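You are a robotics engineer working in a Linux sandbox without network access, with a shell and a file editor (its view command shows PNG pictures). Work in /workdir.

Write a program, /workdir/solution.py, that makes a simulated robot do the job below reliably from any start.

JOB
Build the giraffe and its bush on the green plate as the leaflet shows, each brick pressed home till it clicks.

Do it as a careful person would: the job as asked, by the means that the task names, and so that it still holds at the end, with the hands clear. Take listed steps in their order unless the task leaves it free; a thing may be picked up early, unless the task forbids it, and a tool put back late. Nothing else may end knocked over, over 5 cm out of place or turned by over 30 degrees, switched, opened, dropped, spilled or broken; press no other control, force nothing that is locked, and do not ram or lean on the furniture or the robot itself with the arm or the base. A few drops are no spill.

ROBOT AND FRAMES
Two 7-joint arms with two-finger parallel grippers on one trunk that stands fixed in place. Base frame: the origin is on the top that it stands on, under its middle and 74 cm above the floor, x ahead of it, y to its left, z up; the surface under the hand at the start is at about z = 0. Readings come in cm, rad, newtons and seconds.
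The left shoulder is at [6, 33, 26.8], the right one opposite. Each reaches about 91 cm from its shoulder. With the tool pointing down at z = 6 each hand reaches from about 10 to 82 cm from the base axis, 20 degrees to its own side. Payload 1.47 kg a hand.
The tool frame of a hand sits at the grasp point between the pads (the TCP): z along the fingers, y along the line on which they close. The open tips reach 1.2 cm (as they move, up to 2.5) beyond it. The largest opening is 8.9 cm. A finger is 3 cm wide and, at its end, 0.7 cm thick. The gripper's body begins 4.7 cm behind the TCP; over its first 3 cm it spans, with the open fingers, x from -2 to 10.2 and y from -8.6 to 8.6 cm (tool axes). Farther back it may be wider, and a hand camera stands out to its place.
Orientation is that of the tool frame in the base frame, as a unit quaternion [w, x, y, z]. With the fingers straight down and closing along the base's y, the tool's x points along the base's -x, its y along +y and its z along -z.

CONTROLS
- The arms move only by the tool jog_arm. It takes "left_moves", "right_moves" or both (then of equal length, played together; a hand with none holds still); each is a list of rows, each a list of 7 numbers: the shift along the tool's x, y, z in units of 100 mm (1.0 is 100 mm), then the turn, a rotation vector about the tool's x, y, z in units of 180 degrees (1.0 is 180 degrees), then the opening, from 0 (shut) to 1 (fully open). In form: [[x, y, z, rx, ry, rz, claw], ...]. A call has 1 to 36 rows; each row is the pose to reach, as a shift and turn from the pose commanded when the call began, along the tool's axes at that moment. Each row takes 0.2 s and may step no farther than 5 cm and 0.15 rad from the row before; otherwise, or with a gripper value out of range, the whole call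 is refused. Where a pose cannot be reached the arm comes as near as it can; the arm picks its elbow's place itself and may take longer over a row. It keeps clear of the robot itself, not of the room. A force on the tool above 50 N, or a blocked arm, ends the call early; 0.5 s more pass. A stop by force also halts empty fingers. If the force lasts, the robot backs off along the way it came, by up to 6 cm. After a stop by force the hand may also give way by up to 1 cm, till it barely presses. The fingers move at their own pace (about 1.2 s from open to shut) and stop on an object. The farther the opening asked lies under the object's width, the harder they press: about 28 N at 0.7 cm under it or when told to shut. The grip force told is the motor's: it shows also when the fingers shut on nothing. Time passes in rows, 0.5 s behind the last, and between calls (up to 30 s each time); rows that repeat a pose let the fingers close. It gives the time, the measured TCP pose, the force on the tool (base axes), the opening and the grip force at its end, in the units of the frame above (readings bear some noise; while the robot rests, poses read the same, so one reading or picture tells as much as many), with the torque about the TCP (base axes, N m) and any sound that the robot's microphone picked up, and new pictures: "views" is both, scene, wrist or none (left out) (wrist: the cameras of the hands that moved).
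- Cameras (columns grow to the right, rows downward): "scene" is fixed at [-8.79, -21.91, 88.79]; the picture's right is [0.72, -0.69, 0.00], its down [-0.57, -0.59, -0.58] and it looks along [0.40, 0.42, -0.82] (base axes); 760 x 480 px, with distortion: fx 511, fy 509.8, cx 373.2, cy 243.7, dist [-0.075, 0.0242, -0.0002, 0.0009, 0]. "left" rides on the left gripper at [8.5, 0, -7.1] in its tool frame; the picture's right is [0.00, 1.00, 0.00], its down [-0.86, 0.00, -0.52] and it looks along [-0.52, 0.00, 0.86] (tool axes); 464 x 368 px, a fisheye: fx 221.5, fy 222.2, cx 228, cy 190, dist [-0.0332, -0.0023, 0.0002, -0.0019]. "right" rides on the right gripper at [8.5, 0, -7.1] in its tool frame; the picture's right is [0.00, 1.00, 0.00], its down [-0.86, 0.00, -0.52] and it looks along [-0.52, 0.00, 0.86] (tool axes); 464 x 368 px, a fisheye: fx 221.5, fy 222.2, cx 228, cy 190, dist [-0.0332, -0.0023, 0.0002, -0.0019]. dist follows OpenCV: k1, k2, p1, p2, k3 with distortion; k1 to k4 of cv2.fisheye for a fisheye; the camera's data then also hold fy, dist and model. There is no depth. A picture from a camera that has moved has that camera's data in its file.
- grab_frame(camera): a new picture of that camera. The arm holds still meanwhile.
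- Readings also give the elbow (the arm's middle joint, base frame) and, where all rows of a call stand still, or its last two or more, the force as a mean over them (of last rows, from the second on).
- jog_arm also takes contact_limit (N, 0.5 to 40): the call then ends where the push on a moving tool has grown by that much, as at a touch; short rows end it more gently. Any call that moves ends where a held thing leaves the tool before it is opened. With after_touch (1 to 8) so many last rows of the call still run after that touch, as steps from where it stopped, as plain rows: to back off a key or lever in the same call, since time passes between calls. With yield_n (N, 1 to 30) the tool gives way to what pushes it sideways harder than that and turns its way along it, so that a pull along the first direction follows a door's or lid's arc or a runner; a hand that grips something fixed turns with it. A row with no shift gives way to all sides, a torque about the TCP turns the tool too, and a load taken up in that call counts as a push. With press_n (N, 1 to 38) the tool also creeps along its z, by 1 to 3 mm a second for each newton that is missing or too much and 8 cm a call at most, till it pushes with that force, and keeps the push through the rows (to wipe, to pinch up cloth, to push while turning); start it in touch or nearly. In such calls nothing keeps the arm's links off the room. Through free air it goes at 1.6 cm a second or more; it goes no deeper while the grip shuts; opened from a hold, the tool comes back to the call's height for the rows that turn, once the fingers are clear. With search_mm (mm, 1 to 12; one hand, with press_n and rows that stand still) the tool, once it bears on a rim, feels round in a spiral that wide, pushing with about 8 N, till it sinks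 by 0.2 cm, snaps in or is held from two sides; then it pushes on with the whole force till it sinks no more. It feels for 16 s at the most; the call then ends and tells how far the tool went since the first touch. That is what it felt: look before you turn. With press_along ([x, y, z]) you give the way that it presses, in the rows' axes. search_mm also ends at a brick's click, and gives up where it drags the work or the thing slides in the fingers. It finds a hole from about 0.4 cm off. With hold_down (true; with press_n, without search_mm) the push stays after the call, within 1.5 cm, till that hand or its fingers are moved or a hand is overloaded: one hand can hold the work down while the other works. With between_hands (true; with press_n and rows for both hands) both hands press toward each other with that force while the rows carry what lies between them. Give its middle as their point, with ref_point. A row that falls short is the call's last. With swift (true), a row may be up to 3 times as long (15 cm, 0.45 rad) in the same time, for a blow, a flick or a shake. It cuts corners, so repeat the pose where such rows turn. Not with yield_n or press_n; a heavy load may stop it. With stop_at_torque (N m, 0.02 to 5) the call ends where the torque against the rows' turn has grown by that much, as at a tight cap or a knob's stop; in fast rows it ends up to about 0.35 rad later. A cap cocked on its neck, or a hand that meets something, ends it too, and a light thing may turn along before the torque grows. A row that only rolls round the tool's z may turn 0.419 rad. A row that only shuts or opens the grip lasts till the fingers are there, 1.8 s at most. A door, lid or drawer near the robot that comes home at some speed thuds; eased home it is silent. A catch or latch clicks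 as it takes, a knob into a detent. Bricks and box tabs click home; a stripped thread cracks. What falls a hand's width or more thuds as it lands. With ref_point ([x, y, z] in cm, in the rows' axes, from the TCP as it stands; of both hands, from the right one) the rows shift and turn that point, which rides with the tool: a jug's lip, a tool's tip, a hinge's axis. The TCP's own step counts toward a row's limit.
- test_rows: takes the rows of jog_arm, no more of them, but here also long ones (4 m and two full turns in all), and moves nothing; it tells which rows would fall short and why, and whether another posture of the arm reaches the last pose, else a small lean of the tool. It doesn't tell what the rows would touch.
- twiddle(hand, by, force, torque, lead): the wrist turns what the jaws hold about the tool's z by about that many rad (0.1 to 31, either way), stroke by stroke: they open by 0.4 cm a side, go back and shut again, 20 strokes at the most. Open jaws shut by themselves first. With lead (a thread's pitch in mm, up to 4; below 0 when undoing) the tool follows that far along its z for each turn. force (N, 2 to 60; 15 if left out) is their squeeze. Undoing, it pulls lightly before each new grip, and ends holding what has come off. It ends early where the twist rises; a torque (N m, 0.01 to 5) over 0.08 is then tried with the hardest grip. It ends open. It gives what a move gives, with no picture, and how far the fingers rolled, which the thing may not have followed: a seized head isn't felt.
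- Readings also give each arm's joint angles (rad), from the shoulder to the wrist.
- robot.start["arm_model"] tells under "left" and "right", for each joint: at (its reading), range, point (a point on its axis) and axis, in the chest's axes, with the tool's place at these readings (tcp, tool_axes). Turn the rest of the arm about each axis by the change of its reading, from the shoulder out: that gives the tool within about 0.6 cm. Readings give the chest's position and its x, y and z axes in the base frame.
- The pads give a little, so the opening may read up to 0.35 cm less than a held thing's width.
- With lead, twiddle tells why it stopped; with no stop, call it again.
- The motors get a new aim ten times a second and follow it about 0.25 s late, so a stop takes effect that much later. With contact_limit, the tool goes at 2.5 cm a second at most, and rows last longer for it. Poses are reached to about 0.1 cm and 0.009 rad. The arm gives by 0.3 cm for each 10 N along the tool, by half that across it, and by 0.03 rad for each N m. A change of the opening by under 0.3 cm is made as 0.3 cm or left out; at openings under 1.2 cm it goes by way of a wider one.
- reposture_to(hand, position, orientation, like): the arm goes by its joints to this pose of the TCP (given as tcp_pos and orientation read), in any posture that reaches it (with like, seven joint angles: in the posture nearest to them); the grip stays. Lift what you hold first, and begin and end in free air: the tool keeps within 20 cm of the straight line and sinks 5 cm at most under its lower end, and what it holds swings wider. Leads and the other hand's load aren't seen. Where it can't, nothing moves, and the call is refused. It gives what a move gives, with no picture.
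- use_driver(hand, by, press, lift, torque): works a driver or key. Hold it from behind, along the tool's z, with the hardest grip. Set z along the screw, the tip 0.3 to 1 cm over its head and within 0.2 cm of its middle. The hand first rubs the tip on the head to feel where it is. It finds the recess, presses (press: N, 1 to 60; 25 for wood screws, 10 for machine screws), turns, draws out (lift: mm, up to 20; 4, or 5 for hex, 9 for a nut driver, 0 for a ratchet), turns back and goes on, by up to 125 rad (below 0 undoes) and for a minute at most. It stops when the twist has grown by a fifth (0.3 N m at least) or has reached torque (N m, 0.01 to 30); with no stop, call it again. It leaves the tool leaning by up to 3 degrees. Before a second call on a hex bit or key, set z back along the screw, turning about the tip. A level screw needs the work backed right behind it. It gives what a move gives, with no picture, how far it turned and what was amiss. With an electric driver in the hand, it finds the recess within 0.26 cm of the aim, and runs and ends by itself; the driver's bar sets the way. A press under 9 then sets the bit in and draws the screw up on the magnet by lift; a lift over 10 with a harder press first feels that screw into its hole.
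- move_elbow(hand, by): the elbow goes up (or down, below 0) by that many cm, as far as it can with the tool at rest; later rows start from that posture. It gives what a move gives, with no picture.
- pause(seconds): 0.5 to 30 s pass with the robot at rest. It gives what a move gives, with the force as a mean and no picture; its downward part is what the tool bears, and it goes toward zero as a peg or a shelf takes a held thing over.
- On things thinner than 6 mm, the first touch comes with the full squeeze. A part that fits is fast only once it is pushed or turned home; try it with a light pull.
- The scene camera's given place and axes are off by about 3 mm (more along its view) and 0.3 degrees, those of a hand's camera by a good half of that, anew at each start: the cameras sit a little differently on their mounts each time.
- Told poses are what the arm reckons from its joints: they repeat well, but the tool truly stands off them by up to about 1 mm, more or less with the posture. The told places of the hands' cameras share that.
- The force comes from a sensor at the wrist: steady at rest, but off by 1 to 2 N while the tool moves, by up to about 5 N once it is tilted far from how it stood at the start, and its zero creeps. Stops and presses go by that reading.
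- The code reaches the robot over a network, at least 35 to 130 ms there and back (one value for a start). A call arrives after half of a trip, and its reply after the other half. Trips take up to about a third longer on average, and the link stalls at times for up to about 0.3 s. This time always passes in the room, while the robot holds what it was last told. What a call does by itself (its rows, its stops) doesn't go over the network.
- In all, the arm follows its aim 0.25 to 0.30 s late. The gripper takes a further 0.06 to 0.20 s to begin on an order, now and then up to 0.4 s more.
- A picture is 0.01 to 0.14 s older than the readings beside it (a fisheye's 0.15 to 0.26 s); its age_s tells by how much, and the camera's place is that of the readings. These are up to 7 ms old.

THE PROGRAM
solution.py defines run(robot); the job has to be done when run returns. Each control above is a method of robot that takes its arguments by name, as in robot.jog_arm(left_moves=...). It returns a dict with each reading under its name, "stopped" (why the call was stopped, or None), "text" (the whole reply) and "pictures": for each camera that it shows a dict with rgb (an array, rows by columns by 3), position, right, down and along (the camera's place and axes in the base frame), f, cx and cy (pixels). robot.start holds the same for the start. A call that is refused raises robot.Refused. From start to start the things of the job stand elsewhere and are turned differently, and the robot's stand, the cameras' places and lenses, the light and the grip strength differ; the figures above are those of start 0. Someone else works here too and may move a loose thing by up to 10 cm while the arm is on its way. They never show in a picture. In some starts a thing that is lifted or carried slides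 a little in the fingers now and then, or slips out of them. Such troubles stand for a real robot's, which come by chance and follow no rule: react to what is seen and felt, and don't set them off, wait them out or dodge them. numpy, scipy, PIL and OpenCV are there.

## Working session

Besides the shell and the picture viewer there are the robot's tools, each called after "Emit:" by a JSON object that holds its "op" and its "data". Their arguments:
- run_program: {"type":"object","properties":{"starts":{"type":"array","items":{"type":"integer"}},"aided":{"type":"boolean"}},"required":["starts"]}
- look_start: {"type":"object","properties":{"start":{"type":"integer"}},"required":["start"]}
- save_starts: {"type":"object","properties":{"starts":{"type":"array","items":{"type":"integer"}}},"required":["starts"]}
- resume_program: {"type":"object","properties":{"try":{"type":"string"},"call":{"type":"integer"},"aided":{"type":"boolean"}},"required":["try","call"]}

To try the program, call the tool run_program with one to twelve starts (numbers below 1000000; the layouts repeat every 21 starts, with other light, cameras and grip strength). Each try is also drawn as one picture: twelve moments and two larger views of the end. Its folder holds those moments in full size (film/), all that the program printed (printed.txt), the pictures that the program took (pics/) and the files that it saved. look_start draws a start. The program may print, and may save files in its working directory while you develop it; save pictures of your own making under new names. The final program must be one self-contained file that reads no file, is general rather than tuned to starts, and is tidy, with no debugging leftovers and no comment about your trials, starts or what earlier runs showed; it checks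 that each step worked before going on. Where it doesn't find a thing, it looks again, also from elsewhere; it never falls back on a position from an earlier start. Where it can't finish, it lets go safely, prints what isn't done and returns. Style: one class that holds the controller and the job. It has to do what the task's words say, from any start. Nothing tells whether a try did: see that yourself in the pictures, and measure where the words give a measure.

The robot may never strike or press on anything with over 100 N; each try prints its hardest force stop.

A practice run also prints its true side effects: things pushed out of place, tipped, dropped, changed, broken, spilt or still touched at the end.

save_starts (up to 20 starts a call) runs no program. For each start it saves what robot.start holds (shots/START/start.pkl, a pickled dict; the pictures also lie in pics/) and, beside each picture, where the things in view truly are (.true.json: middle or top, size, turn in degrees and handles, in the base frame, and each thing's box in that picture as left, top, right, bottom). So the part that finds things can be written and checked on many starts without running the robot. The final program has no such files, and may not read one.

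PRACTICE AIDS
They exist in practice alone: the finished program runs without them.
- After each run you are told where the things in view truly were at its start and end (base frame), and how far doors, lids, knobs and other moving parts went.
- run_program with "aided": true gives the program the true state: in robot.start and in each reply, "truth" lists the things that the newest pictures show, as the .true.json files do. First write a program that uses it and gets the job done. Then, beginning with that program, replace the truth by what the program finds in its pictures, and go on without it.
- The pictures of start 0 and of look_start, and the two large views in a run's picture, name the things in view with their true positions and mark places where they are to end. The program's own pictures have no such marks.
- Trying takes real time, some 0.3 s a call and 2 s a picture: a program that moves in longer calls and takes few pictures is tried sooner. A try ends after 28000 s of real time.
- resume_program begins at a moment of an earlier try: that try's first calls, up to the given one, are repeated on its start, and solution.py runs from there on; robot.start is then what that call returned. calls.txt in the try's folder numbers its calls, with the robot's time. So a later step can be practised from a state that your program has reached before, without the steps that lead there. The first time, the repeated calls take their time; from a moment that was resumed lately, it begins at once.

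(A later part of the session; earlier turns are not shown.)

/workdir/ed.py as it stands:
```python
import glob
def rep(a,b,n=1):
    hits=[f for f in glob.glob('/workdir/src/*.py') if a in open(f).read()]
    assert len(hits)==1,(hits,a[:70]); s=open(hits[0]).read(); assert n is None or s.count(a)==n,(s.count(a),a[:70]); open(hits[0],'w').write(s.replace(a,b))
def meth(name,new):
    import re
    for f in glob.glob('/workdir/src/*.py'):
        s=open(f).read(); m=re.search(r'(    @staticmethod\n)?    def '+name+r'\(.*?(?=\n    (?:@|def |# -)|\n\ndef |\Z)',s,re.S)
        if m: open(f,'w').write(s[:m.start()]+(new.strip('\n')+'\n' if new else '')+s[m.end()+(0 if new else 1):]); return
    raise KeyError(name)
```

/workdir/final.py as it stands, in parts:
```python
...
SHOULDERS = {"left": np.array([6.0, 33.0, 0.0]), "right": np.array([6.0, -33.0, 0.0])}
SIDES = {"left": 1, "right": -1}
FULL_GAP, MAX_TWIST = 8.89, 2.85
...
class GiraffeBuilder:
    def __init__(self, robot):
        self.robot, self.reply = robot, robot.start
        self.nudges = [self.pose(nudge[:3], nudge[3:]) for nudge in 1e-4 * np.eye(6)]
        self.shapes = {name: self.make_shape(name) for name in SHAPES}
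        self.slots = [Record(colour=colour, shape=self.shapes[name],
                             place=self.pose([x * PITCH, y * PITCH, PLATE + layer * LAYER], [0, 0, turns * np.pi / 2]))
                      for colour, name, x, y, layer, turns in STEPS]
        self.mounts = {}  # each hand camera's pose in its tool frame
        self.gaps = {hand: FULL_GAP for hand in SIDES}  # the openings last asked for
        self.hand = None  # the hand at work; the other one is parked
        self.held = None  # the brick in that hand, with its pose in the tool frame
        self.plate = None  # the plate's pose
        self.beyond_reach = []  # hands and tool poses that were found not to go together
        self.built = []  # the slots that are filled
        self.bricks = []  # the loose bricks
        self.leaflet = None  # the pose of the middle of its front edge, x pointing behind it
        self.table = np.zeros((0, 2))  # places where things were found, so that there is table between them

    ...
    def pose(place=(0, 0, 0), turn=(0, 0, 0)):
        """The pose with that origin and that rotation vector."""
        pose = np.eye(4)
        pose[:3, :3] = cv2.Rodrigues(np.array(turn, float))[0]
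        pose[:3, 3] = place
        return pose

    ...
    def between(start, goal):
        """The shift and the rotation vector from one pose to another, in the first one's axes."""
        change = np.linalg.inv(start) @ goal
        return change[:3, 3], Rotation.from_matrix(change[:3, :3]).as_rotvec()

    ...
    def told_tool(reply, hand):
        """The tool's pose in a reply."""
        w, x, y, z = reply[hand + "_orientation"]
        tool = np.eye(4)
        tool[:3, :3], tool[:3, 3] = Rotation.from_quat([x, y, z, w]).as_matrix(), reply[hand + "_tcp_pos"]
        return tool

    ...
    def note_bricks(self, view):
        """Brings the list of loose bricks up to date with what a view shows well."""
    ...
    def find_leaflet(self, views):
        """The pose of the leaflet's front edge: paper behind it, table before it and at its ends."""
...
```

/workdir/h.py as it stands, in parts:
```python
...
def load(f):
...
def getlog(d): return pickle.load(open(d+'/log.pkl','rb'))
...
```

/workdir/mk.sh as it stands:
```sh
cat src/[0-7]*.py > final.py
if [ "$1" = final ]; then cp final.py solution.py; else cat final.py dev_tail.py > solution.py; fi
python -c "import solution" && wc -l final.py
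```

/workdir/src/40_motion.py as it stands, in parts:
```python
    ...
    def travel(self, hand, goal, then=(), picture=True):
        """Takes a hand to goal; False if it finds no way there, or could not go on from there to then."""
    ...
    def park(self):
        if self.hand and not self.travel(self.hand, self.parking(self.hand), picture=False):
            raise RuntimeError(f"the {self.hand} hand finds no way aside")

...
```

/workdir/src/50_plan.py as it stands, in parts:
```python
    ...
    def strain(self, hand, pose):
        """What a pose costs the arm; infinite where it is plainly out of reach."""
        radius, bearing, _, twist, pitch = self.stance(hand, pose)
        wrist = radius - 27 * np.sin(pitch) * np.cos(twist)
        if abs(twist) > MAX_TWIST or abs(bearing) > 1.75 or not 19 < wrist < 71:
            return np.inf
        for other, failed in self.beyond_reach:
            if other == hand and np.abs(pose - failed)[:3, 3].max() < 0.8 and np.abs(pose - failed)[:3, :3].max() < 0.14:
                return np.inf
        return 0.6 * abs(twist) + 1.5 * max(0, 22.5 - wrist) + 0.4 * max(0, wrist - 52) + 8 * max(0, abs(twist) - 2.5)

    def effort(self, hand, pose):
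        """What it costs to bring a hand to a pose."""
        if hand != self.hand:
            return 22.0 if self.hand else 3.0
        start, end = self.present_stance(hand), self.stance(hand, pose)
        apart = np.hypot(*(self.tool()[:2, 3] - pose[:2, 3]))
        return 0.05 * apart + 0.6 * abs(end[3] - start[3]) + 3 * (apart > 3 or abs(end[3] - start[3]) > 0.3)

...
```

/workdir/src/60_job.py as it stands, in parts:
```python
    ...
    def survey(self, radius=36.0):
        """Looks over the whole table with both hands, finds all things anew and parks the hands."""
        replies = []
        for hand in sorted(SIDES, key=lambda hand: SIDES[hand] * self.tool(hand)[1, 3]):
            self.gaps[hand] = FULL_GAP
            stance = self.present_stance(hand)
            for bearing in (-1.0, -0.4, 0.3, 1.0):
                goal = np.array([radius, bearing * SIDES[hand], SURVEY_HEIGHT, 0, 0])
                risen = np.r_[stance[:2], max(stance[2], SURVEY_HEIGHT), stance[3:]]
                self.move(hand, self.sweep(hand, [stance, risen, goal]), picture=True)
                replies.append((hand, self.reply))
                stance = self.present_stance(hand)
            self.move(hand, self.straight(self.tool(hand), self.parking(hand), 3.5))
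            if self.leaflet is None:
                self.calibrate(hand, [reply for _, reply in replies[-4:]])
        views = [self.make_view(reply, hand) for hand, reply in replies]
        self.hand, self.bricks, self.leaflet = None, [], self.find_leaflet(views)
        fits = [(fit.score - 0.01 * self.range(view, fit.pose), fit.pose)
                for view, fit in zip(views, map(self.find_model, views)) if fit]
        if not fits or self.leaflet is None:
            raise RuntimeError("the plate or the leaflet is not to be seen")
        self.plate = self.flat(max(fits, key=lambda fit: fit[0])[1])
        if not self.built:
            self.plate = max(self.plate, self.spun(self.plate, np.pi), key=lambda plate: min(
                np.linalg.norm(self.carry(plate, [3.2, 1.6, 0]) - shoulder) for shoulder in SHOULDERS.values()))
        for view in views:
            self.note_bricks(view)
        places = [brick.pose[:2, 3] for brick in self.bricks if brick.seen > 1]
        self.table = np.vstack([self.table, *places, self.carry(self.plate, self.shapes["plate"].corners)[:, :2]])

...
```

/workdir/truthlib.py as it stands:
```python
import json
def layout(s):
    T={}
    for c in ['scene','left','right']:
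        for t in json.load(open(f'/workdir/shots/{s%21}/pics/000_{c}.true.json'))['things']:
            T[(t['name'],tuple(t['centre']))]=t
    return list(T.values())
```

```bash
cd /workdir && cut -c1-250 $(ls -d runs/* | tail -1)/trace.txt | head -130
```

```text
#10 survey plate [25.4  16.51] -23 leaflet [46.5 20. ] ['b1x1 round', 'b1x1 round', 'b2x2', 'b2x2', 'l2x2 round', 'o2x2', 'o2x2', 'o2x2', 'y2x2', 'y2x2', 'y2x2', 'y2x2 slope', 'y2x2 slope', 'y2x2?', 'y2x3', 'y2x3 slope', 'y2x6']
#10 t32.7 cpu6 STEP 0 lime 2x2 round
  #10 plan right 2x2 round [23.6  31.88] m1.93 rg48 r67 psi-22 p0 gap4.7 cost9.3 r50 psi-2 p0
  test: right hand would fall short: row 12, 13, 14 (row 12: the arm would meet the other arm; short by 3.1 cm and 0.0 rad; no clear posture reaches the last 
  test: right hand would fall short: row 9, 10, 11, 12, 13 (row 9: the arm is stretched; short by 2.8 cm and 0.035 rad; another posture of the arm reaches the
  test: right hand would fall short: row 2, 3, 4, 5, 6, 7 (row 2: the arm would meet the other arm; short by 3.2 cm and 0.0 rad; another posture of the arm re
  #28 plan right 2x2 round [23.6  31.88] m1.93 rg48 r67 psi68 p0 gap4.7 cost11.6 r50 psi-2 p-0
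  test: right hand would fall short: row 4, 5, 6, 7, 8, 9, 10, 11, 12, 13, 14 (row 4: the arm would meet the other arm; short by 1.2 cm and 0.14 rad; no clear
  #33 plan right 2x2 round [23.6  31.88] m1.93 rg48 r67 psi-112 p0 gap4.7 cost12.1 r50 psi-2 p0
  test: right hand would fall short: row 3, 4, 5, 6, 7, 8, 9, 10, 11, 12, 13 (row 3: the arm would meet the other arm; short by 0.6 cm and 0.157 rad; no clear
  test: right hand would fall short: row 2, 3, 4, 5, 6, 7, 8, 9, 10, 11, 12 (row 2: the arm would meet the other arm; short by 1.1 cm and 0.122 rad; no clear 
  test: right hand would fall short: row 3, 4, 5, 6, 7 (row 3: the arm would meet the other arm; short by 3.1 cm and 0.0 rad; another posture of the arm reach
  #45 plan right 2x2 round [23.6  31.88] m1.93 rg48 r67 psi158 p0 gap4.7 cost17.1 r50 psi-2 p-0
  test: right hand would fall short: row 11, 12, 13, 14 (row 11: the arm would meet the other arm; short by 0.2 cm and 0.105 rad; no clear posture reaches the
  #50 plan right 2x2 round [23.6  31.88] m1.93 rg48 r67 psi0 p20 gap4.7 cost25.7 ROUGH
  test: right hand would fall short: row 3, 4, 5, 6, 7 (row 3: the arm would meet the other arm; short by 0.4 cm and 0.0 rad; another posture of the arm reach
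  #55 plan right 2x2 round [23.6  31.88] m1.93 rg48 r67 psi-20 p20 gap4.7 cost25.2 ROUGH
  test: right hand would fall short: row 2, 3, 4, 5, 6, 7 (row 2: the arm would meet the other arm; short by 0.8 cm and 0.07 rad; no clear posture reaches the
  #57 plan right 2x2 round [23.6  31.88] m1.93 rg48 r67 psi20 p20 gap4.7 cost25.5 ROUGH
  #63 plan right 2x2 round [23.69 31.83] m2.00 rg20 r67 psi12 p0 gap4.7 cost6.4 r50 psi-1 p-0
  test: right hand would fall short: row 1, 2, 3, 4 (row 1: the arm would meet the other arm; short by 0.1 cm and 0.052 rad; another posture of the arm reache
  #65 plan right 2x2 round [23.69 31.83] m2.00 rg20 r67 psi-78 p0 gap4.7 cost11.1 r50 psi-1 p-0
  test: right hand would fall short: row 2, 3, 4, 5, 6, 7, 8 (row 2: the arm would meet the other arm; short by 0.0 cm and 0.14 rad; no clear posture reaches 
  #66 plan right 2x2 round [23.69 31.83] m2.00 rg20 r67 psi102 p0 gap4.7 cost11.2 r50 psi-1 p0
  test: right hand would fall short: row 7 (row 7: the arm would meet the robot's body; short by 5.7 cm and 0.0 rad; no clear posture reaches the last pose fr
  #69 plan right 2x2 round [23.69 31.83] m2.00 rg20 r67 psi12 p20 gap4.7 cost25.0 ROUGH
  #73 plan right 2x2 round [23.64 31.86] m2.09 rg20 r67 psi11 p20 gap4.7 cost21.4 ROUGH
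!! #77 move: RuntimeError('the right hand did not get through: out of reach')
~~~~~^^
  File "solution.py", line 1138, in run
    self.fetch(slot)
    ~~~~~~~~~~^^^^^^
  File "solution.py", line 1176, in g
    try: r = f(self, *a, **k)
             ~^^^^^^^^^^^^^^^
  File "solution.py", line 1009, in fetch
    self.take(grasp)
    ~~~~~~~~~^^^^^^^
  File "solution.py", line 1176, in g
    try: r = f(self, *a, **k)
             ~^^^^^^^^^^^^^^^
  File "solution.py", line 1029, in take
    self.move(self.hand, self.straight(self.tool(), self.raised(self.tool(), PICK_HOVER)))
    ~~~~~~~~~^^^^^^^^^^^^^^^^^^^^^^^^^^^^^^^^^^^^^^^^^^^^^^^^^^^^^^^^^^^^^^^^^^^^^^^^^^^^^
  File "solution.py", line 1176, in g
    try: r = f(self, *a, **k)
             ~^^^^^^^^^^^^^^^
  File "solution.py", line 654, in move
    raise RuntimeError(f"the {hand} hand did not get through: {self.reply['stopped'] or 'out of reach'}")
RuntimeError: the right hand did not get through: out of reach

END built 0 calls 77 t 104.1 cpu 9
```

```bash
cd /workdir && python - <<'E'
from ed import *
rep('''        if abs(twist) > MAX_TWIST or abs(bearing) > 1.75 or not 19 < wrist < 71:
            return np.inf
''','''        across = np.hypot(pose[0, 3] - SHOULDERS[hand][0], pose[1, 3] + SHOULDERS[hand][1])
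        if abs(twist) > MAX_TWIST or abs(bearing) > 1.75 or not 19 < wrist < 67 or across < 19:
            return np.inf
''')
rep('return 22.0 if self.hand else 3.0','return 22.0')
rep('''        for view in views:
            self.note_bricks(view)
''','''        self.hand = min(SIDES, key=lambda hand: np.linalg.norm(self.plate[:3, 3] - SHOULDERS[hand]))
        for view in views:
            self.note_bricks(view)
''')
rep('self.hand, self.bricks, self.leaflet = None, [], self.find_leaflet(views)','self.bricks, self.leaflet = [], self.find_leaflet(views)')
rep('''        if self.hand and not self.travel(''','''        if not self.travel(''')
rep('''        self.hand = None  # the hand''','''        self.hand = "left"  # the hand''')
E
sh mk.sh
```

```text
1146 final.py
```

Emit:
{"op": "run_program", "data": {"starts": [5], "aided": true}}

```text
start 5: the program ran to its end; ended at 825 s after 569 calls; force stops 0; side effects: none; picture: runs/012_start5/film.png
truly, at the start (base frame, cm): green base plate middle [25.5, 16.5, 0.5], turned -23.0 degrees; brown two-by-two brick middle [16.6, 48.5, 1.2], turned -51.0 degrees; brown two-by-two brick middle [21.3, 57.4, 1.2], turned -71.0 degrees; light green round brick middle [23.6, 31.8, 1.2], turned 176.0 degrees; yellow two-by-two brick middle [35.1, 31.8, 1.2], turned -160.0 degrees; yellow two-by-two brick middle [41.3, 48.8, 1.2], turned 137.0 degrees; yellow two-by-six brick middle [26.2, -15.0, 1.2], turned -48.0 degrees; yellow two-by-two sloped brick middle [38.7, 42.6, 1.2], turned 55.0 degrees; orange two-by-two brick middle [31.6, 49.6, 1.2], turned -173.0 degrees; yellow two-by-two brick middle [22.1, 51.1, 1.2], turned -97.0 degrees; yellow two-by-two sloped brick middle [24.0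, 37.3, 1.2], turned 6.0 degrees; orange two-by-two brick middle [29.5, 41.9, 1.2], turned -87.0 degrees; yellow two-by-two brick middle [28.9, 56.0, 1.2], turned 164.0 degrees; orange two-by-two brick middle [18.4, 42.1, 1.2], turned 68.0 degrees; yellow two-by-three brick middle [22.6, -2.9, 1.2], turned -63.0 degrees; yellow two-by-three sloped brick middle [28.7, 3.3, 1.2], turned 89.0 degrees
truly, at the end (base frame, cm): green base plate middle [25.9, 15.8, 0.5], turned -23.0 degrees; brown two-by-two brick middle [29.5, 16.1, 1.8], turned -113.0 degrees; brown two-by-two brick middle [23.6, 18.6, 1.8], turned 157.0 degrees; light green round brick middle [24.6, 12.9, 1.8], turned 157.0 degrees; yellow two-by-two brick middle [23.6, 18.6, 3.7], turned 157.0 degrees; yellow two-by-two brick middle [29.5, 16.1, 7.6], turned 67.0 degrees; yellow two-by-six brick middle [26.5, 17.3, 5.7], turned -23.0 degrees; yellow two-by-two sloped brick middle [23.6, 18.6, 7.6], turned 157.0 degrees; orange two-by-two brick middle [31.6, 49.6, 1.2], turned -173.0 degrees; yellow two-by-two brick middle [29.5, 16.1, 3.7], turned 157.0 degrees; yellow two-by-two sloped brick middle [30.6, 39.1, 1.2], turned 14.0 degrees; orange two-by-two brick middle [26.6, 17.4, 7.6], turned -113.0 degrees; yellow two-by-two brick middle [28.9, 56.0, 1.2], turned 164.0 degrees; orange two-by-two brick middle [18.4, 42.1, 1.2], turned 68.0 degrees; yellow two-by-three brick middle [22.6, -2.9, 1.2], turned -63.0 degrees; yellow two-by-three sloped brick middle [28.7, 3.3, 1.2], turned 89.0 degrees
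END built 9 calls 569 t 825.2 cpu 41 setbacks 1
```

```bash
cd /workdir && cut -c1-250 $(ls -d runs/* | tail -1)/trace.txt | head -150
```

```text
#10 survey plate [25.4  16.51] -23 leaflet [46.5 20. ] ['b1x1 round', 'b1x1 round', 'b2x2', 'b2x2', 'l2x2 round', 'o2x2', 'o2x2', 'o2x2', 'y2x2', 'y2x2', 'y2x2', 'y2x2 slope', 'y2x2 slope', 'y2x2 slope', 'y2x3', 'y2x3 slope', 'y2x6']
#10 t33.8 cpu6 STEP 0 lime 2x2 round
  #10 plan left 2x2 round [23.72 31.9 ] m1.95 rg48 r18 psi0 p-15 gap4.7 cost23.8 ROUGH
  #17 plan left 2x2 round [23.63 31.86] m2.05 rg17 r18 psi0 p-15 gap4.7 cost18.5 ROUGH
  #21 set_down
  #28 plan left 2x2 round [30.44 25.52] m2.04 rg17 r26 psi-1 p0 gap4.7 cost0.4 r27 psi24 p-0
  #34 aim [-0.03 -0.01  4.16] [0.25 0.08 0.12] held [ 0.02 -0.01  3.15] (0.68, 0.67)
  #36 aim [-0.09  0.08  0.73] [0.12 0.01 0.26] held [ 0.03 -0.01  3.15] (0.67, 0.68)
  #45 press 22 -> 1 Fz [ 0.  2.  5.  9.  9. 11. 18.] z [ 0.4   0.26  0.24  0.11  0.02 -0.04 -0.07] last [-2.6  -0.1  17.7  -0.04  0.   -0.07  1.  ] maxlat 2.6
#47 t90.4 cpu8 STEP 1 brown 2x2
  #47 plan left 2x2 [21.25 57.46] m1.79 rg42 r29 psi52 p0 gap4.7 cost6.9 r22 psi16 p0
  #52 plan left 2x2 [21.25 57.37] m1.85 rg18 r29 psi51 p0 gap4.7 cost1.5 r22 psi16 p-0
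  #60 aim [-0.06 -0.01  4.13] [-0.02 -0.12  0.23] held [-0.08 -0.    3.1 ] (0.57, 0.82)
  #62 aim [-0.06  0.1   0.72] [-0.02 -0.1  -0.29] held [-0.06 -0.01  3.09] (0.69, 0.74)
  #70 press 22 -> 1 Fz [ 0.  2.  5. 10. 10. 11.] z [ 0.4   0.28  0.25  0.2   0.09 -0.04] last [ 2.4   0.5  10.7  -0.02 -0.03 -0.04  1.  ] maxlat 2.5
#72 t126.2 cpu9 STEP 2 brown 2x2
  #72 plan left 2x2 [16.57 48.55] m1.79 rg47 r19 psi-15 p-15 gap4.7 cost23.5 ROUGH
  #76 plan left 2x2 [16.59 48.46] m2.10 rg17 r19 psi-16 p-15 gap4.7 cost18.7 ROUGH
  #80 set_down
  #89 plan left 2x2 [30.54 25.5 ] m2.12 rg17 r26 psi-0 p0 gap4.7 cost0.2 r28 psi12 p-0
  #95 aim [ 0.   -0.02  4.12] [0.02 0.11 0.22] held [-0.03 -0.    3.03] (0.59, 0.75)
  #97 aim [0.02 0.02 0.72] [ 0.    0.02 -0.24] held [-0.02 -0.    3.03] (0.69, 0.75)
  #108 press 22 -> 0 Fz [ 0.  2.  7. 12. 17. 18. 20. 22. 25.] z [0.49 0.34 0.34 0.34 0.34 0.33 0.31 0.3  0.3 ] last [ 1.8   1.2  25.1   0.07 -0.02  0.3   0.  ] maxlat 3.1
  #109 aim [-0.05 -0.05  0.76] [-0.4  -0.25  0.21] held [-0.02  0.    3.03] (0.56, 0.72)
  #117 press 22 -> 1 Fz [ 0.  0.  5.  8.  8. 11.] z [ 0.42  0.32  0.2   0.17 -0.02 -0.1 ] last [ 0.7   2.2  10.7  -0.02  0.01 -0.1   1.  ] maxlat 2.3
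#119 t188.6 cpu12 STEP 3 yellow 2x2
  #119 plan left 2x2 [35.12 31.86] m2.16 rg18 r29 psi22 p0 gap4.7 cost4.8 r22 psi16 p0
  #125 plan left 2x2 [35.12 31.79] m2.13 rg18 r29 psi22 p0 gap4.7 cost0.9 r22 psi16 p-0
  #133 aim [0.11 0.01 4.16] [ 0.45 -0.12  0.13] held [-0.06 -0.    3.04] (0.73, 0.78)
  #135 aim [-0.03 -0.05  0.71] [-0.04  0.31 -0.4 ] held [-0.04  0.    3.03] (0.72, 0.68)
  #146 press 22 -> 0 Fz [ 0.  4.  7. 11. 16. 17. 18. 21. 24.] z [0.47 0.42 0.43 0.43 0.42 0.41 0.38 0.37 0.34] last [ 0.5  -1.3  24.1   0.07 -0.02  0.34  0.  ] maxlat 4.1
  #147 aim [0.05 0.06 0.68] [ 0.14  0.01 -0.03] held [-0.08 -0.    3.02] (0.76, 0.69)
  #157 press 22 -> 1 Fz [-0.  1.  5.  7.  9. 10. 16. 18.] z [ 0.45  0.29  0.25  0.24  0.13 -0.03 -0.03 -0.04] last [-0.7  -0.4  18.2   0.03 -0.02 -0.04  1.  ] maxlat 2.9
#159 t236.7 cpu13 STEP 4 yellow 2x2
  #159 plan left 2x2 [22.12 -2.3 ] m1.68 rg27 r39 psi3 p0 gap4.7 cost4.4 r29 psi12 p-0
  #164 plan left 2x2 [22.2  51.13] m2.24 rg15 r24 psi35 p0 gap4.7 cost6.5 r29 psi12 p-0
  #171 plan left 2x2 [22.14 51.09] m2.24 rg18 r24 psi35 p0 gap4.7 cost0.6 r29 psi12 p0
  #180 aim [-0.05 -0.02  4.24] [0.32 0.37 0.05] held [-0.07 -0.    3.12] (0.72, 0.74)
  #182 aim [-0.03  0.05  0.8 ] [-0.25 -0.12  0.09] held [-0.06 -0.01  3.12] (0.73, 0.73)
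  #193 press 22 -> 0 Fz [-0.  6.  9. 14. 17. 19. 20. 22. 24.] z [0.45 0.38 0.39 0.39 0.38 0.35 0.35 0.34 0.33] last [ 2.1   1.3  23.6   0.06  0.02  0.33  0.  ] maxlat 3.4
  #194 aim [-0.14  0.07  0.88] [-0.05  2.23  0.26] held [-0.05 -0.01  3.03] (0.7, 0.66)
  #195 aim [-0.01 -0.05  0.79] [-0.23  0.16 -0.27] held [-0.04 -0.01  3.02] (0.76, 0.76)
  #205 press 22 -> 1 Fz [ 0.  3.  6.  7.  9. 13. 18. 19.] z [0.4  0.35 0.3  0.15 0.04 0.03 0.03 0.02] last [-0.3   1.   19.   -0.01  0.    0.02  1.  ] maxlat 2.3
#207 t296.4 cpu15 STEP 5 yellow 2x6
#217 survey plate [25.59 16.15] -23 leaflet [46.5 20. ] ['b1x1 round', 'b1x1 round', 'o2x2', 'o2x2', 'o2x2', 'y2x2', 'y2x2', 'y2x2 slope', 'y2x2 slope', 'y2x3', 'y2x3 slope', 'y2x6']
  #217 plan left 2x6 [ 26.15 -14.96] m2.11 rg42 r52 psi20 p0 gap4.7 cost8.2 r25 psi14 p0
  #227 plan left 2x6 [ 26.18 -14.99] m2.32 rg18 r52 psi19 p0 gap4.7 cost0.4 r25 psi14 p0
  #237 aim [ 0.34 -0.04  4.18] [-0.06  0.32  0.46] held [-0.09  0.    3.08] (0.73, 0.76)
  #239 aim [-0.06  0.03  0.72] [-0.04 -0.11 -0.24] held [-0.09  0.    3.07] (0.76, 0.67)
  #251 press 22 -> 1 Fz [ 0.  3.  7. 11. 12. 18. 15. 16. 20. 23.] z [ 0.48  0.39  0.39  0.37  0.27  0.25  0.1   0.01 -0.01 -0.01] last [-1.    0.2  23.1   0.01 -0.02 -0.01  1.  ] maxlat 2.4
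#253 t377.5 cpu21 STEP 6 yellow 2x2 slope
  #253 plan left 2x2 slope [38.76 42.7 ] m2.13 rg39 r34 psi-141 p0 gap4.7 cost7.7 r23 psi16 p-0
  #258 plan left 2x2 slope [38.76 42.66] m2.04 rg18 r34 psi-141 p0 gap4.7 cost2.5 r23 psi16 p0
  #267 aim [-0.03  0.01  4.12] [ 0.2  -0.18  0.06] held [-0.04  0.    3.04] (0.65, 0.81)
  #269 aim [0.01 0.01 0.73] [ 0.17 -0.3  -0.01] held [-0.04  0.    3.04] (0.61, 0.77)
  #280 press 22 -> 0 Fz [-0.  3.  7. 10. 15. 18. 20. 21. 24.] z [0.41 0.35 0.35 0.35 0.35 0.34 0.33 0.33 0.32] last [ 0.8   1.5  24.4   0.01 -0.03  0.32  0.  ] maxlat 2.3
  #281 aim [-0.08 -0.01  0.75] [ 0.08 -0.18 -0.19] held [-0.03  0.    3.04] (0.63, 0.73)
  #291 press 22 -> 0 Fz [ 0.  1.  7. 11. 14. 16. 20. 24.] z [0.53 0.38 0.38 0.38 0.37 0.37 0.37 0.37] last [-1.2   2.   23.5   0.01 -0.03  0.37  0.  ] maxlat 2.8
  #292 aim [0.03 0.01 0.67] [-0.21  0.11 -0.21] held [-0.04  0.    3.04] (0.64, 0.74)
  #302 press 22 -> 0 Fz [ 0.  3.  7.  8. 15. 16. 20. 24.] z [0.47 0.38 0.38 0.38 0.38 0.38 0.37 0.37] last [ 0.1   2.3  23.9   0.01 -0.03  0.37  0.  ] maxlat 2.5
  #303 aim [-0.03 -0.03  0.76] [-0.32 -0.46  0.12] held [-0.04  0.    3.04] (0.63, 0.74)
  #313 press 22 -> 1 Fz [-0.  2.  4.  8.  9. 10. 14. 18.] z [ 0.42  0.29  0.27  0.23  0.06 -0.04 -0.04 -0.06] last [ 1.    4.   18.3  -0.02  0.04 -0.06  1.  ] maxlat 4.1
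#315 t455.6 cpu24 STEP 7 orange 2x2
  #315 plan left 2x2 [29.45 41.96] m2.10 rg18 r25 psi-18 p0 gap4.7 cost4.9 r26 psi14 p0
  #319 plan left 2x2 [29.42 41.89] m2.21 rg18 r25 psi-18 p0 gap4.7 cost0.5 r26 psi14 p0
  #327 aim [-0.02 -0.01  4.23] [-0.05 -0.24 -0.45] held [0.01 0.   3.1 ] (0.66, 0.73)
  #329 aim [-0.05  0.    0.71] [-0.06  0.22  0.02] held [0.02 0.   3.1 ] (0.67, 0.68)
  #337 press 22 -> 1 Fz [0. 1. 5. 8. 9. 8.] z [ 0.49  0.3   0.28  0.25  0.14 -0.01] last [ 2.4  -1.2   8.3  -0.   -0.02 -0.01  1.  ] maxlat 2.7
#339 t486.9 cpu26 STEP 8 yellow 2x2
  #339 plan left 2x2 [41.3  48.86] m2.19 rg18 r39 psi23 p0 gap4.7 cost5.2 r29 psi12 p-0
  #343 plan left 2x2 [41.2  48.85] m2.23 rg18 r39 psi23 p0 gap4.7 cost0.4 r29 psi12 p-0
  #351 aim [0.06 0.12 4.11] [-0.05 -0.26 -0.01] held [-0.03  0.    3.06] (0.76, 0.68)
  #353 aim [-0.09  0.02  0.78] [-0.07  0.17  0.01] held [-0.03 -0.    3.06] (0.8, 0.72)
  #363 press 22 -> 0 Fz [ 0.  5.  8. 12. 16. 17. 20. 24.] z [0.48 0.38 0.37 0.37 0.37 0.36 0.34 0.33] last [-1.9  -1.2  23.8   0.02 -0.03  0.33  0.  ] maxlat 3.0
  #364 aim [-0.06  0.09  0.81] [ 0.36 -0.03 -0.07] held [-0.03  0.    3.05] (0.78, 0.71)
  #373 press 22 -> 1 Fz [-0.  0.  4.  7.  7.  8. 14.] z [ 0.48  0.26  0.22  0.22  0.09 -0.01 -0.05] last [-0.3   0.1  13.5  -0.01 -0.03 -0.05  1.  ] maxlat 2.1
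#375 t533.3 cpu28 STEP 9 yellow 2x2 slope
  #375 plan left 2x2 slope [23.96 37.37] m1.67 rg19 r19 psi-8 p-15 gap4.7 cost22.9 ROUGH
  #379 plan left 2x2 slope [23.99 37.35] m2.05 rg17 r19 psi-7 p-15 gap4.7 cost18.6 ROUGH
  #383 set_down
  #389 plan left 2x2 slope [30.49 38.96] m1.97 rg17 r25 psi0 p0 gap4.7 cost16.0 ROUGH
  #393 set_down
  #397 t565.9 stopped in row 8 (left hand): the force on the tool changed by as much as was asked; the commanded pose now li [] [30.54 38.99  3.12] F [-0.2, -0.3, 0.5] gap 3.17
  #399 plan left 2x2 slope [30.59 39.  ] m2.02 rg18 r25 psi-0 p0 gap4.7 cost16.0 ROUGH
  #403 set_down
  #407 t581.0 stopped in row 8 (left hand): the force on the tool changed by as much as was asked; the commanded pose now li [] [30.51 38.95  3.15] F [-0.3, -0.2, 0.4] gap 3.17
  #409 plan left 2x2 slope [30.46 38.92] m2.13 rg19 r25 psi0 p0 gap4.7 cost16.0 ROUGH
  #413 set_down
  #419 plan left 2x2 slope [30.61 39.11] m2.08 rg18 r25 psi-0 p0 gap4.7 cost16.0 ROUGH
  #423 set_down
  #429 plan left 2x2 slope [30.61 39.1 ] m2.06 rg18 r25 psi-0 p0 gap4.7 cost16.0 ROUGH
  #433 set_down
  #439 plan left 2x2 slope [30.58 38.98] m2.05 rg18 r25 psi0 p0 gap4.7 cost16.0 ROUGH
  #443 set_down
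  #449 plan left 2x2 slope [30.58 39.05] m2.10 rg18 r25 psi0 p0 gap4.7 cost16.0 ROUGH
  #453 set_down
  #459 plan left 2x2 slope [30.53 39.07] m2.01 rg18 r25 psi-0 p0 gap4.7 cost16.0 ROUGH
  #463 set_down
  #467 t670.9 stopped in row 8 (left hand): the force on the tool changed by as much as was asked; the commanded pose now li [] [30.53 38.95  3.14] F [0.1, -0.4, 0.3] gap 3.17
  #469 plan left 2x2 slope [30.52 38.97] m2.01 rg18 r25 psi0 p0 gap4.7 cost16.0 ROUGH
  #473 set_down
  #477 t686.1 stopped in row 8 (left hand): the force on the tool changed by as much as was asked; the commanded pose now li [] [30.59 39.04  3.08] F [0.6, -0.4, 0.2] gap 3.17
  #479 plan left 2x2 slope [30.51 39.03] m2.06 rg18 r25 psi0 p0 gap4.7 cost16.0 ROUGH
  #483 set_down
  #489 plan left 2x2 slope [30.6  38.99] m2.12 rg18 r25 psi0 p0 gap4.7 cost16.0 ROUGH
  #493 set_down
  #497 t716.3 stopped in row 9 (left hand): the force on the tool changed by as much as was asked; the commanded pose now li [] [30.61 38.99  3.11] F [-0.2, 0.0, 0.6] gap 3.17
  #499 plan left 2x2 slope [30.61 38.98] m2.01 rg18 r25 psi-0 p0 gap4.7 cost16.0 ROUGH
  #503 set_down
  #507 t731.5 stopped in row 8 (left hand): the force on the tool changed by as much as was asked; the commanded pose now li [] [30.48 39.01  2.99] F [0.3, 0.0, 0.1] gap 3.17
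  #509 plan left 2x2 slope [30.48 39.06] m2.08 rg18 r25 psi0 p0 gap4.7 cost16.0 ROUGH
  #513 set_down
  #519 plan left 2x2 slope [30.52 38.98] m2.10 rg18 r25 psi0 p0 gap4.7 cost16.0 ROUGH
  #523 set_down
  #527 t762.1 stopped in row 9 (left hand): the force on the tool changed by as much as was asked; the commanded pose now li [] [30.65 39.03  3.13] F [0.1, 0.1, 0.4] gap 3.17
  #529 plan left 2x2 slope [30.58 39.02] m2.12 rg18 r25 psi0 p0 gap4.7 cost16.0 ROUGH
  #533 set_down
  #539 plan left 2x2 slope [30.56 39.05] m2.10 rg18 r25 psi-0 p0 gap4.7 cost16.0 ROUGH
  #543 set_down
  #549 plan left 2x2 slope [30.51 39.01] m2.08 rg18 r25 psi-0 p0 gap4.7 cost16.0 ROUGH
  #553 set_down
  #559 plan left 2x2 slope [30.48 39.1 ] m2.07 rg18 r25 psi-1 p0 gap4.7 cost16.0 ROUGH
  #563 set_down
!! #569 fetch: RuntimeError('no hand can get at a yellow 2x2 slope brick')
Traceback (most recent call last):
  File "solution.py", line 1204, in run
    try: B.run()
         ~~~~~^^
  File "solution.py", line 1140, in run
    self.fetch(slot)
    ~~~~~~~~~~^^^^^^
  File "solution.py", line 1178, in g
    try: r = f(self, *a, **k)
             ~^^^^^^^^^^^^^^^
  File "solution.py", line 1015, in fetch
    raise RuntimeError(f"no hand can get at a {slot.colour} {slot.shape.name} brick")
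RuntimeError: no hand can get at a yellow 2x2 slope brick

END built 9 calls 569 t 825.2 cpu 41
```

```bash
cd /workdir && python - <<'E'
from h import *
L=getlog('runs/012_start5')
for a,b in ((96,117),(134,157),(268,313)):
    R=[r for r in L if a<=r['n']<=b]; ref=GiraffeBuilder.told_tool(R[-2],'left')
    for r in R:
        T=GiraffeBuilder.told_tool(r,'left'); sh,tu=GiraffeBuilder.between(ref,T); f=r['left_force'][2]
        if f<8 or r is R[-2]: print(r['n'],(sh*10).round(1),np.degrees(tu).round(1),r['left_force'],'PIC' if r['pictures'] else '')
    print()
r=pickle.load(open('shots/5/start.pkl','rb')); print([j['range'] for j in r['arm_model']['left']['joints']] if 'joints' in r['arm_model']['left'] else r['arm_model']['left'])
E
```

```text
96 [ 0.4  0.1 -8.2] [-0.  -0.6  0.1] [-0.1, 0.0, -0.1] 
97 [ 0.3  0.1 -8.1] [-0.  -0.6  0.1] [0.0, -0.2, -0.1] PIC
98 [ 1.   0.2 -6.9] [-0.  -0.7 -0.3] [-0.1, -0.4, 0.0] 
99 [ 1.   0.1 -5.8] [-0.  -0.6 -0.3] [0.0, -0.5, 0.3] 
100 [ 1.5  0.1 -4.3] [-0.1 -0.7 -0.3] [-0.3, -0.1, 2.5] 
101 [ 1.4  0.1 -4.3] [-0.1 -0.4 -0.3] [1.4, 0.6, 7.4] 
108 [ 0.5  0.  -4. ] [-0.1  0.1 -0.3] [-0.5, -0.1, 1.3] 
109 [ 0.8  0.6 -8.6] [ 0.4 -0.3 -0.3] [0.1, -0.3, -0.2] PIC
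110 [-0.4 -0.4 -7.5] [-0.1 -0.3  0.1] [-0.2, -0.3, -0.2] 
111 [ 0.1 -0.4 -5.2] [-0.1 -0.3  0.1] [-0.1, -0.2, 0.3] 
112 [-0.  -0.2 -4.2] [-0.1 -0.3  0.1] [0.2, -0.3, 0.2] 
113 [ 0.6  0.1 -3. ] [-0.1 -0.3  0.1] [-1.5, 0.5, 4.9] 
115 [ 0.3 -0.1 -0.8] [-0.  -0.2 -0. ] [0.6, 0.8, 7.5] 
116 [0. 0. 0.] [ 0.  0. -0.] [0.5, 1.9, 10.5] 
117 [ 0.1  0.6 -0.3] [-0.  -0.2 -0. ] [0.0, -0.1, 0.1] 

134 [-0.8 -1.2 -8.7] [ 0.3 -0.7 -0.2] [0.1, -0.5, -0.1] 
135 [-0.7 -0.2 -7.5] [ 0.2 -1.1  0.2] [-0.1, -0.3, -0.2] PIC
136 [-0.7 -1.1 -7.6] [ 0.4 -0.5 -0.2] [-0.1, -0.4, -0.3] 
137 [-1.1 -1.1 -5.2] [ 0.4 -0.7 -0.2] [0.1, -0.4, -0.1] 
138 [-0.3 -0.7 -4.7] [ 0.3 -0.7 -0.2] [-1.0, 0.2, 3.6] 
139 [-0.4 -0.5 -4.8] [ 0.3 -0.4 -0.2] [1.3, 1.4, 6.8] 
146 [-0.7 -0.7 -4. ] [ 0.2  0.2 -0.1] [0.0, -0.2, 0.9] 
147 [-0.8 -0.7 -7.2] [ 0.1 -0.8 -0.1] [0.2, -0.6, -0.1] PIC
148 [ 0.3  0.4 -7.2] [ 0.  -0.9 -0.1] [0.0, -0.4, 0.0] 
149 [-0.6  0.2 -4.9] [ 0.1 -0.8 -0.1] [0.0, -0.3, -0.1] 
150 [-0.2  0.4 -3.3] [ 0.1 -0.8 -0.1] [0.6, 0.0, 0.7] 
151 [ 0.1  0.4 -2.9] [ 0.1 -0.8 -0.1] [-0.9, 0.8, 5.1] 
152 [ 0.3  0.6 -2.8] [-0.  -0.7 -0. ] [-1.2, -0.9, 6.9] 
156 [0. 0. 0.] [-0. -0.  0.] [-0.7, -0.8, 18.2] 
157 [-0.3  0.  -0. ] [-0. -0.  0.] [-0.3, -0.5, 0.5] 

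268 [ 1.1 -0.2 -9.3] [ 0.3 -0.9 -0.4] [0.1, -0.3, 0.0] 
269 [ 1.  -0.2 -8.4] [-0.2 -0.4 -0.4] [0.0, -0.4, -0.1] PIC
270 [ 2.  -0.3 -7.4] [-0.3 -0.9 -0.4] [-0.3, -0.4, 0.0] 
271 [ 1.5 -0.3 -5.2] [-0.2 -0.9 -0.4] [0.0, -0.3, -0.1] 
272 [ 1.4 -0.1 -4.6] [-0.2 -0.9 -0.4] [-0.7, 0.3, 2.8] 
273 [ 1.5  0.  -4.6] [-0.2 -0.7 -0.4] [-0.3, 1.9, 7.3] 
280 [ 0.3  0.2 -4.3] [-0.1 -0.1 -0.1] [0.1, -0.8, 0.9] 
281 [ 1.4  0.1 -8.2] [-0.1 -0.6 -0.1] [0.0, -0.6, -0.1] PIC
282 [ 1.4  0.1 -8.1] [-0.1 -0.6 -0.6] [0.0, -0.7, -0.1] 
283 [ 0.6  0.2 -6. ] [-0.1 -0.6 -0.6] [0.0, -0.6, 0.1] 
284 [ 1.2  0.3 -4.5] [-0.1 -0.6 -0.6] [0.3, -0.1, 1.2] 
285 [ 1.1  0.2 -4.5] [-0.4 -0.7 -0.6] [-1.6, -0.9, 6.9] 
291 [ 0.5  0.1 -4.4] [-0.3 -0.4 -0.6] [0.0, -0.4, 0.8] 
292 [ 0.5  0.2 -7.3] [ 0.2 -0.9 -0.1] [0.0, -0.4, 0.0] PIC
293 [ 1.1 -0.3 -7.6] [-0.3 -0.3 -0.6] [-0.2, -0.6, -0.1] 
294 [ 1.   0.1 -5.3] [-0.3 -0.4 -0.6] [0.0, -0.5, 0.1] 
295 [ 1.2  0.1 -4.4] [-0.2 -0.3 -0.6] [-0.3, 0.2, 2.6] 
296 [ 1.2  0.2 -4.4] [-0.2 -0.2 -0.6] [-0.1, 1.9, 7.0] 
302 [ 0.9  0.5 -4.3] [-0.3 -0.3 -0.5] [0.2, -0.2, 0.2] 
303 [ 0.7  0.6 -8.2] [ 0.3 -0.3 -0.5] [0.0, -0.4, -0.2] PIC
304 [ 0.7  0.6 -7.3] [ 0.2 -0.9  0. ] [-0.1, -0.5, -0.1] 
305 [-0.2  0.7 -4.8] [ 0.3 -0.8  0.1] [-0.1, -0.6, -0.2] 
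306 [ 0.3  0.9 -3.5] [ 0.3 -0.8  0. ] [-0.5, -0.4, 1.7] 
307 [ 0.8  0.4 -3.3] [ 0.2 -0.6  0. ] [0.3, -1.6, 3.8] 
308 [ 0.6  0.2 -2.9] [-0.  -0.6  0.1] [-0.3, -1.5, 7.9] 
312 [0. 0. 0.] [ 0. -0. -0.] [0.9, 3.5, 18.2] 
313 [-0.3  0.1  0.1] [-0.1  0.1  0.1] [0.8, -0.6, 1.6] 

{'at': [-1.53205, -0.25709, -0.01606, 2.18009, -0.00436, 1.21789, 1.59506], 'range': [[-3.05433, 3.05433], [-2.02458, 2.05949], [-3.05433, 3.05433], [-0.05236, 3.15905], [-3.05433, 3.05433], [-1.65806, 3.10669], [-3.05433, 3.05433]], 'point': [[6.0, 33.0, 0.0], [6.0, 33.0, 0.0], [5.71, 25.56, 28.34], [5.82, 30.63, 29.68], [6.65, 65.44, 25.13], [6.65, 65.44, 25.13], [6.84, 73.05, 15.44]], 'axis': [[0.0, 0.0, -1.0], [-0.9993, 0.0387, 0.0], [0.0098, 0.254, -0.9671], [-0.9997, 0.0231, -0.0041], [-0.0231, -0.9383, 0.345], [-0.9997, 0.0246, -0.0001], [-0.0001, -0.0006, 1.0]], 'slides': [False, False, False, False, False, False, False], 'tcp': [6.84, 73.06, 0.46], 'tool_axes': [[-1.0, 0.0004, -0.0001], [0.0004, 1.0, 0.0006], [0.0001, 0.0006, -1.0]]}
```

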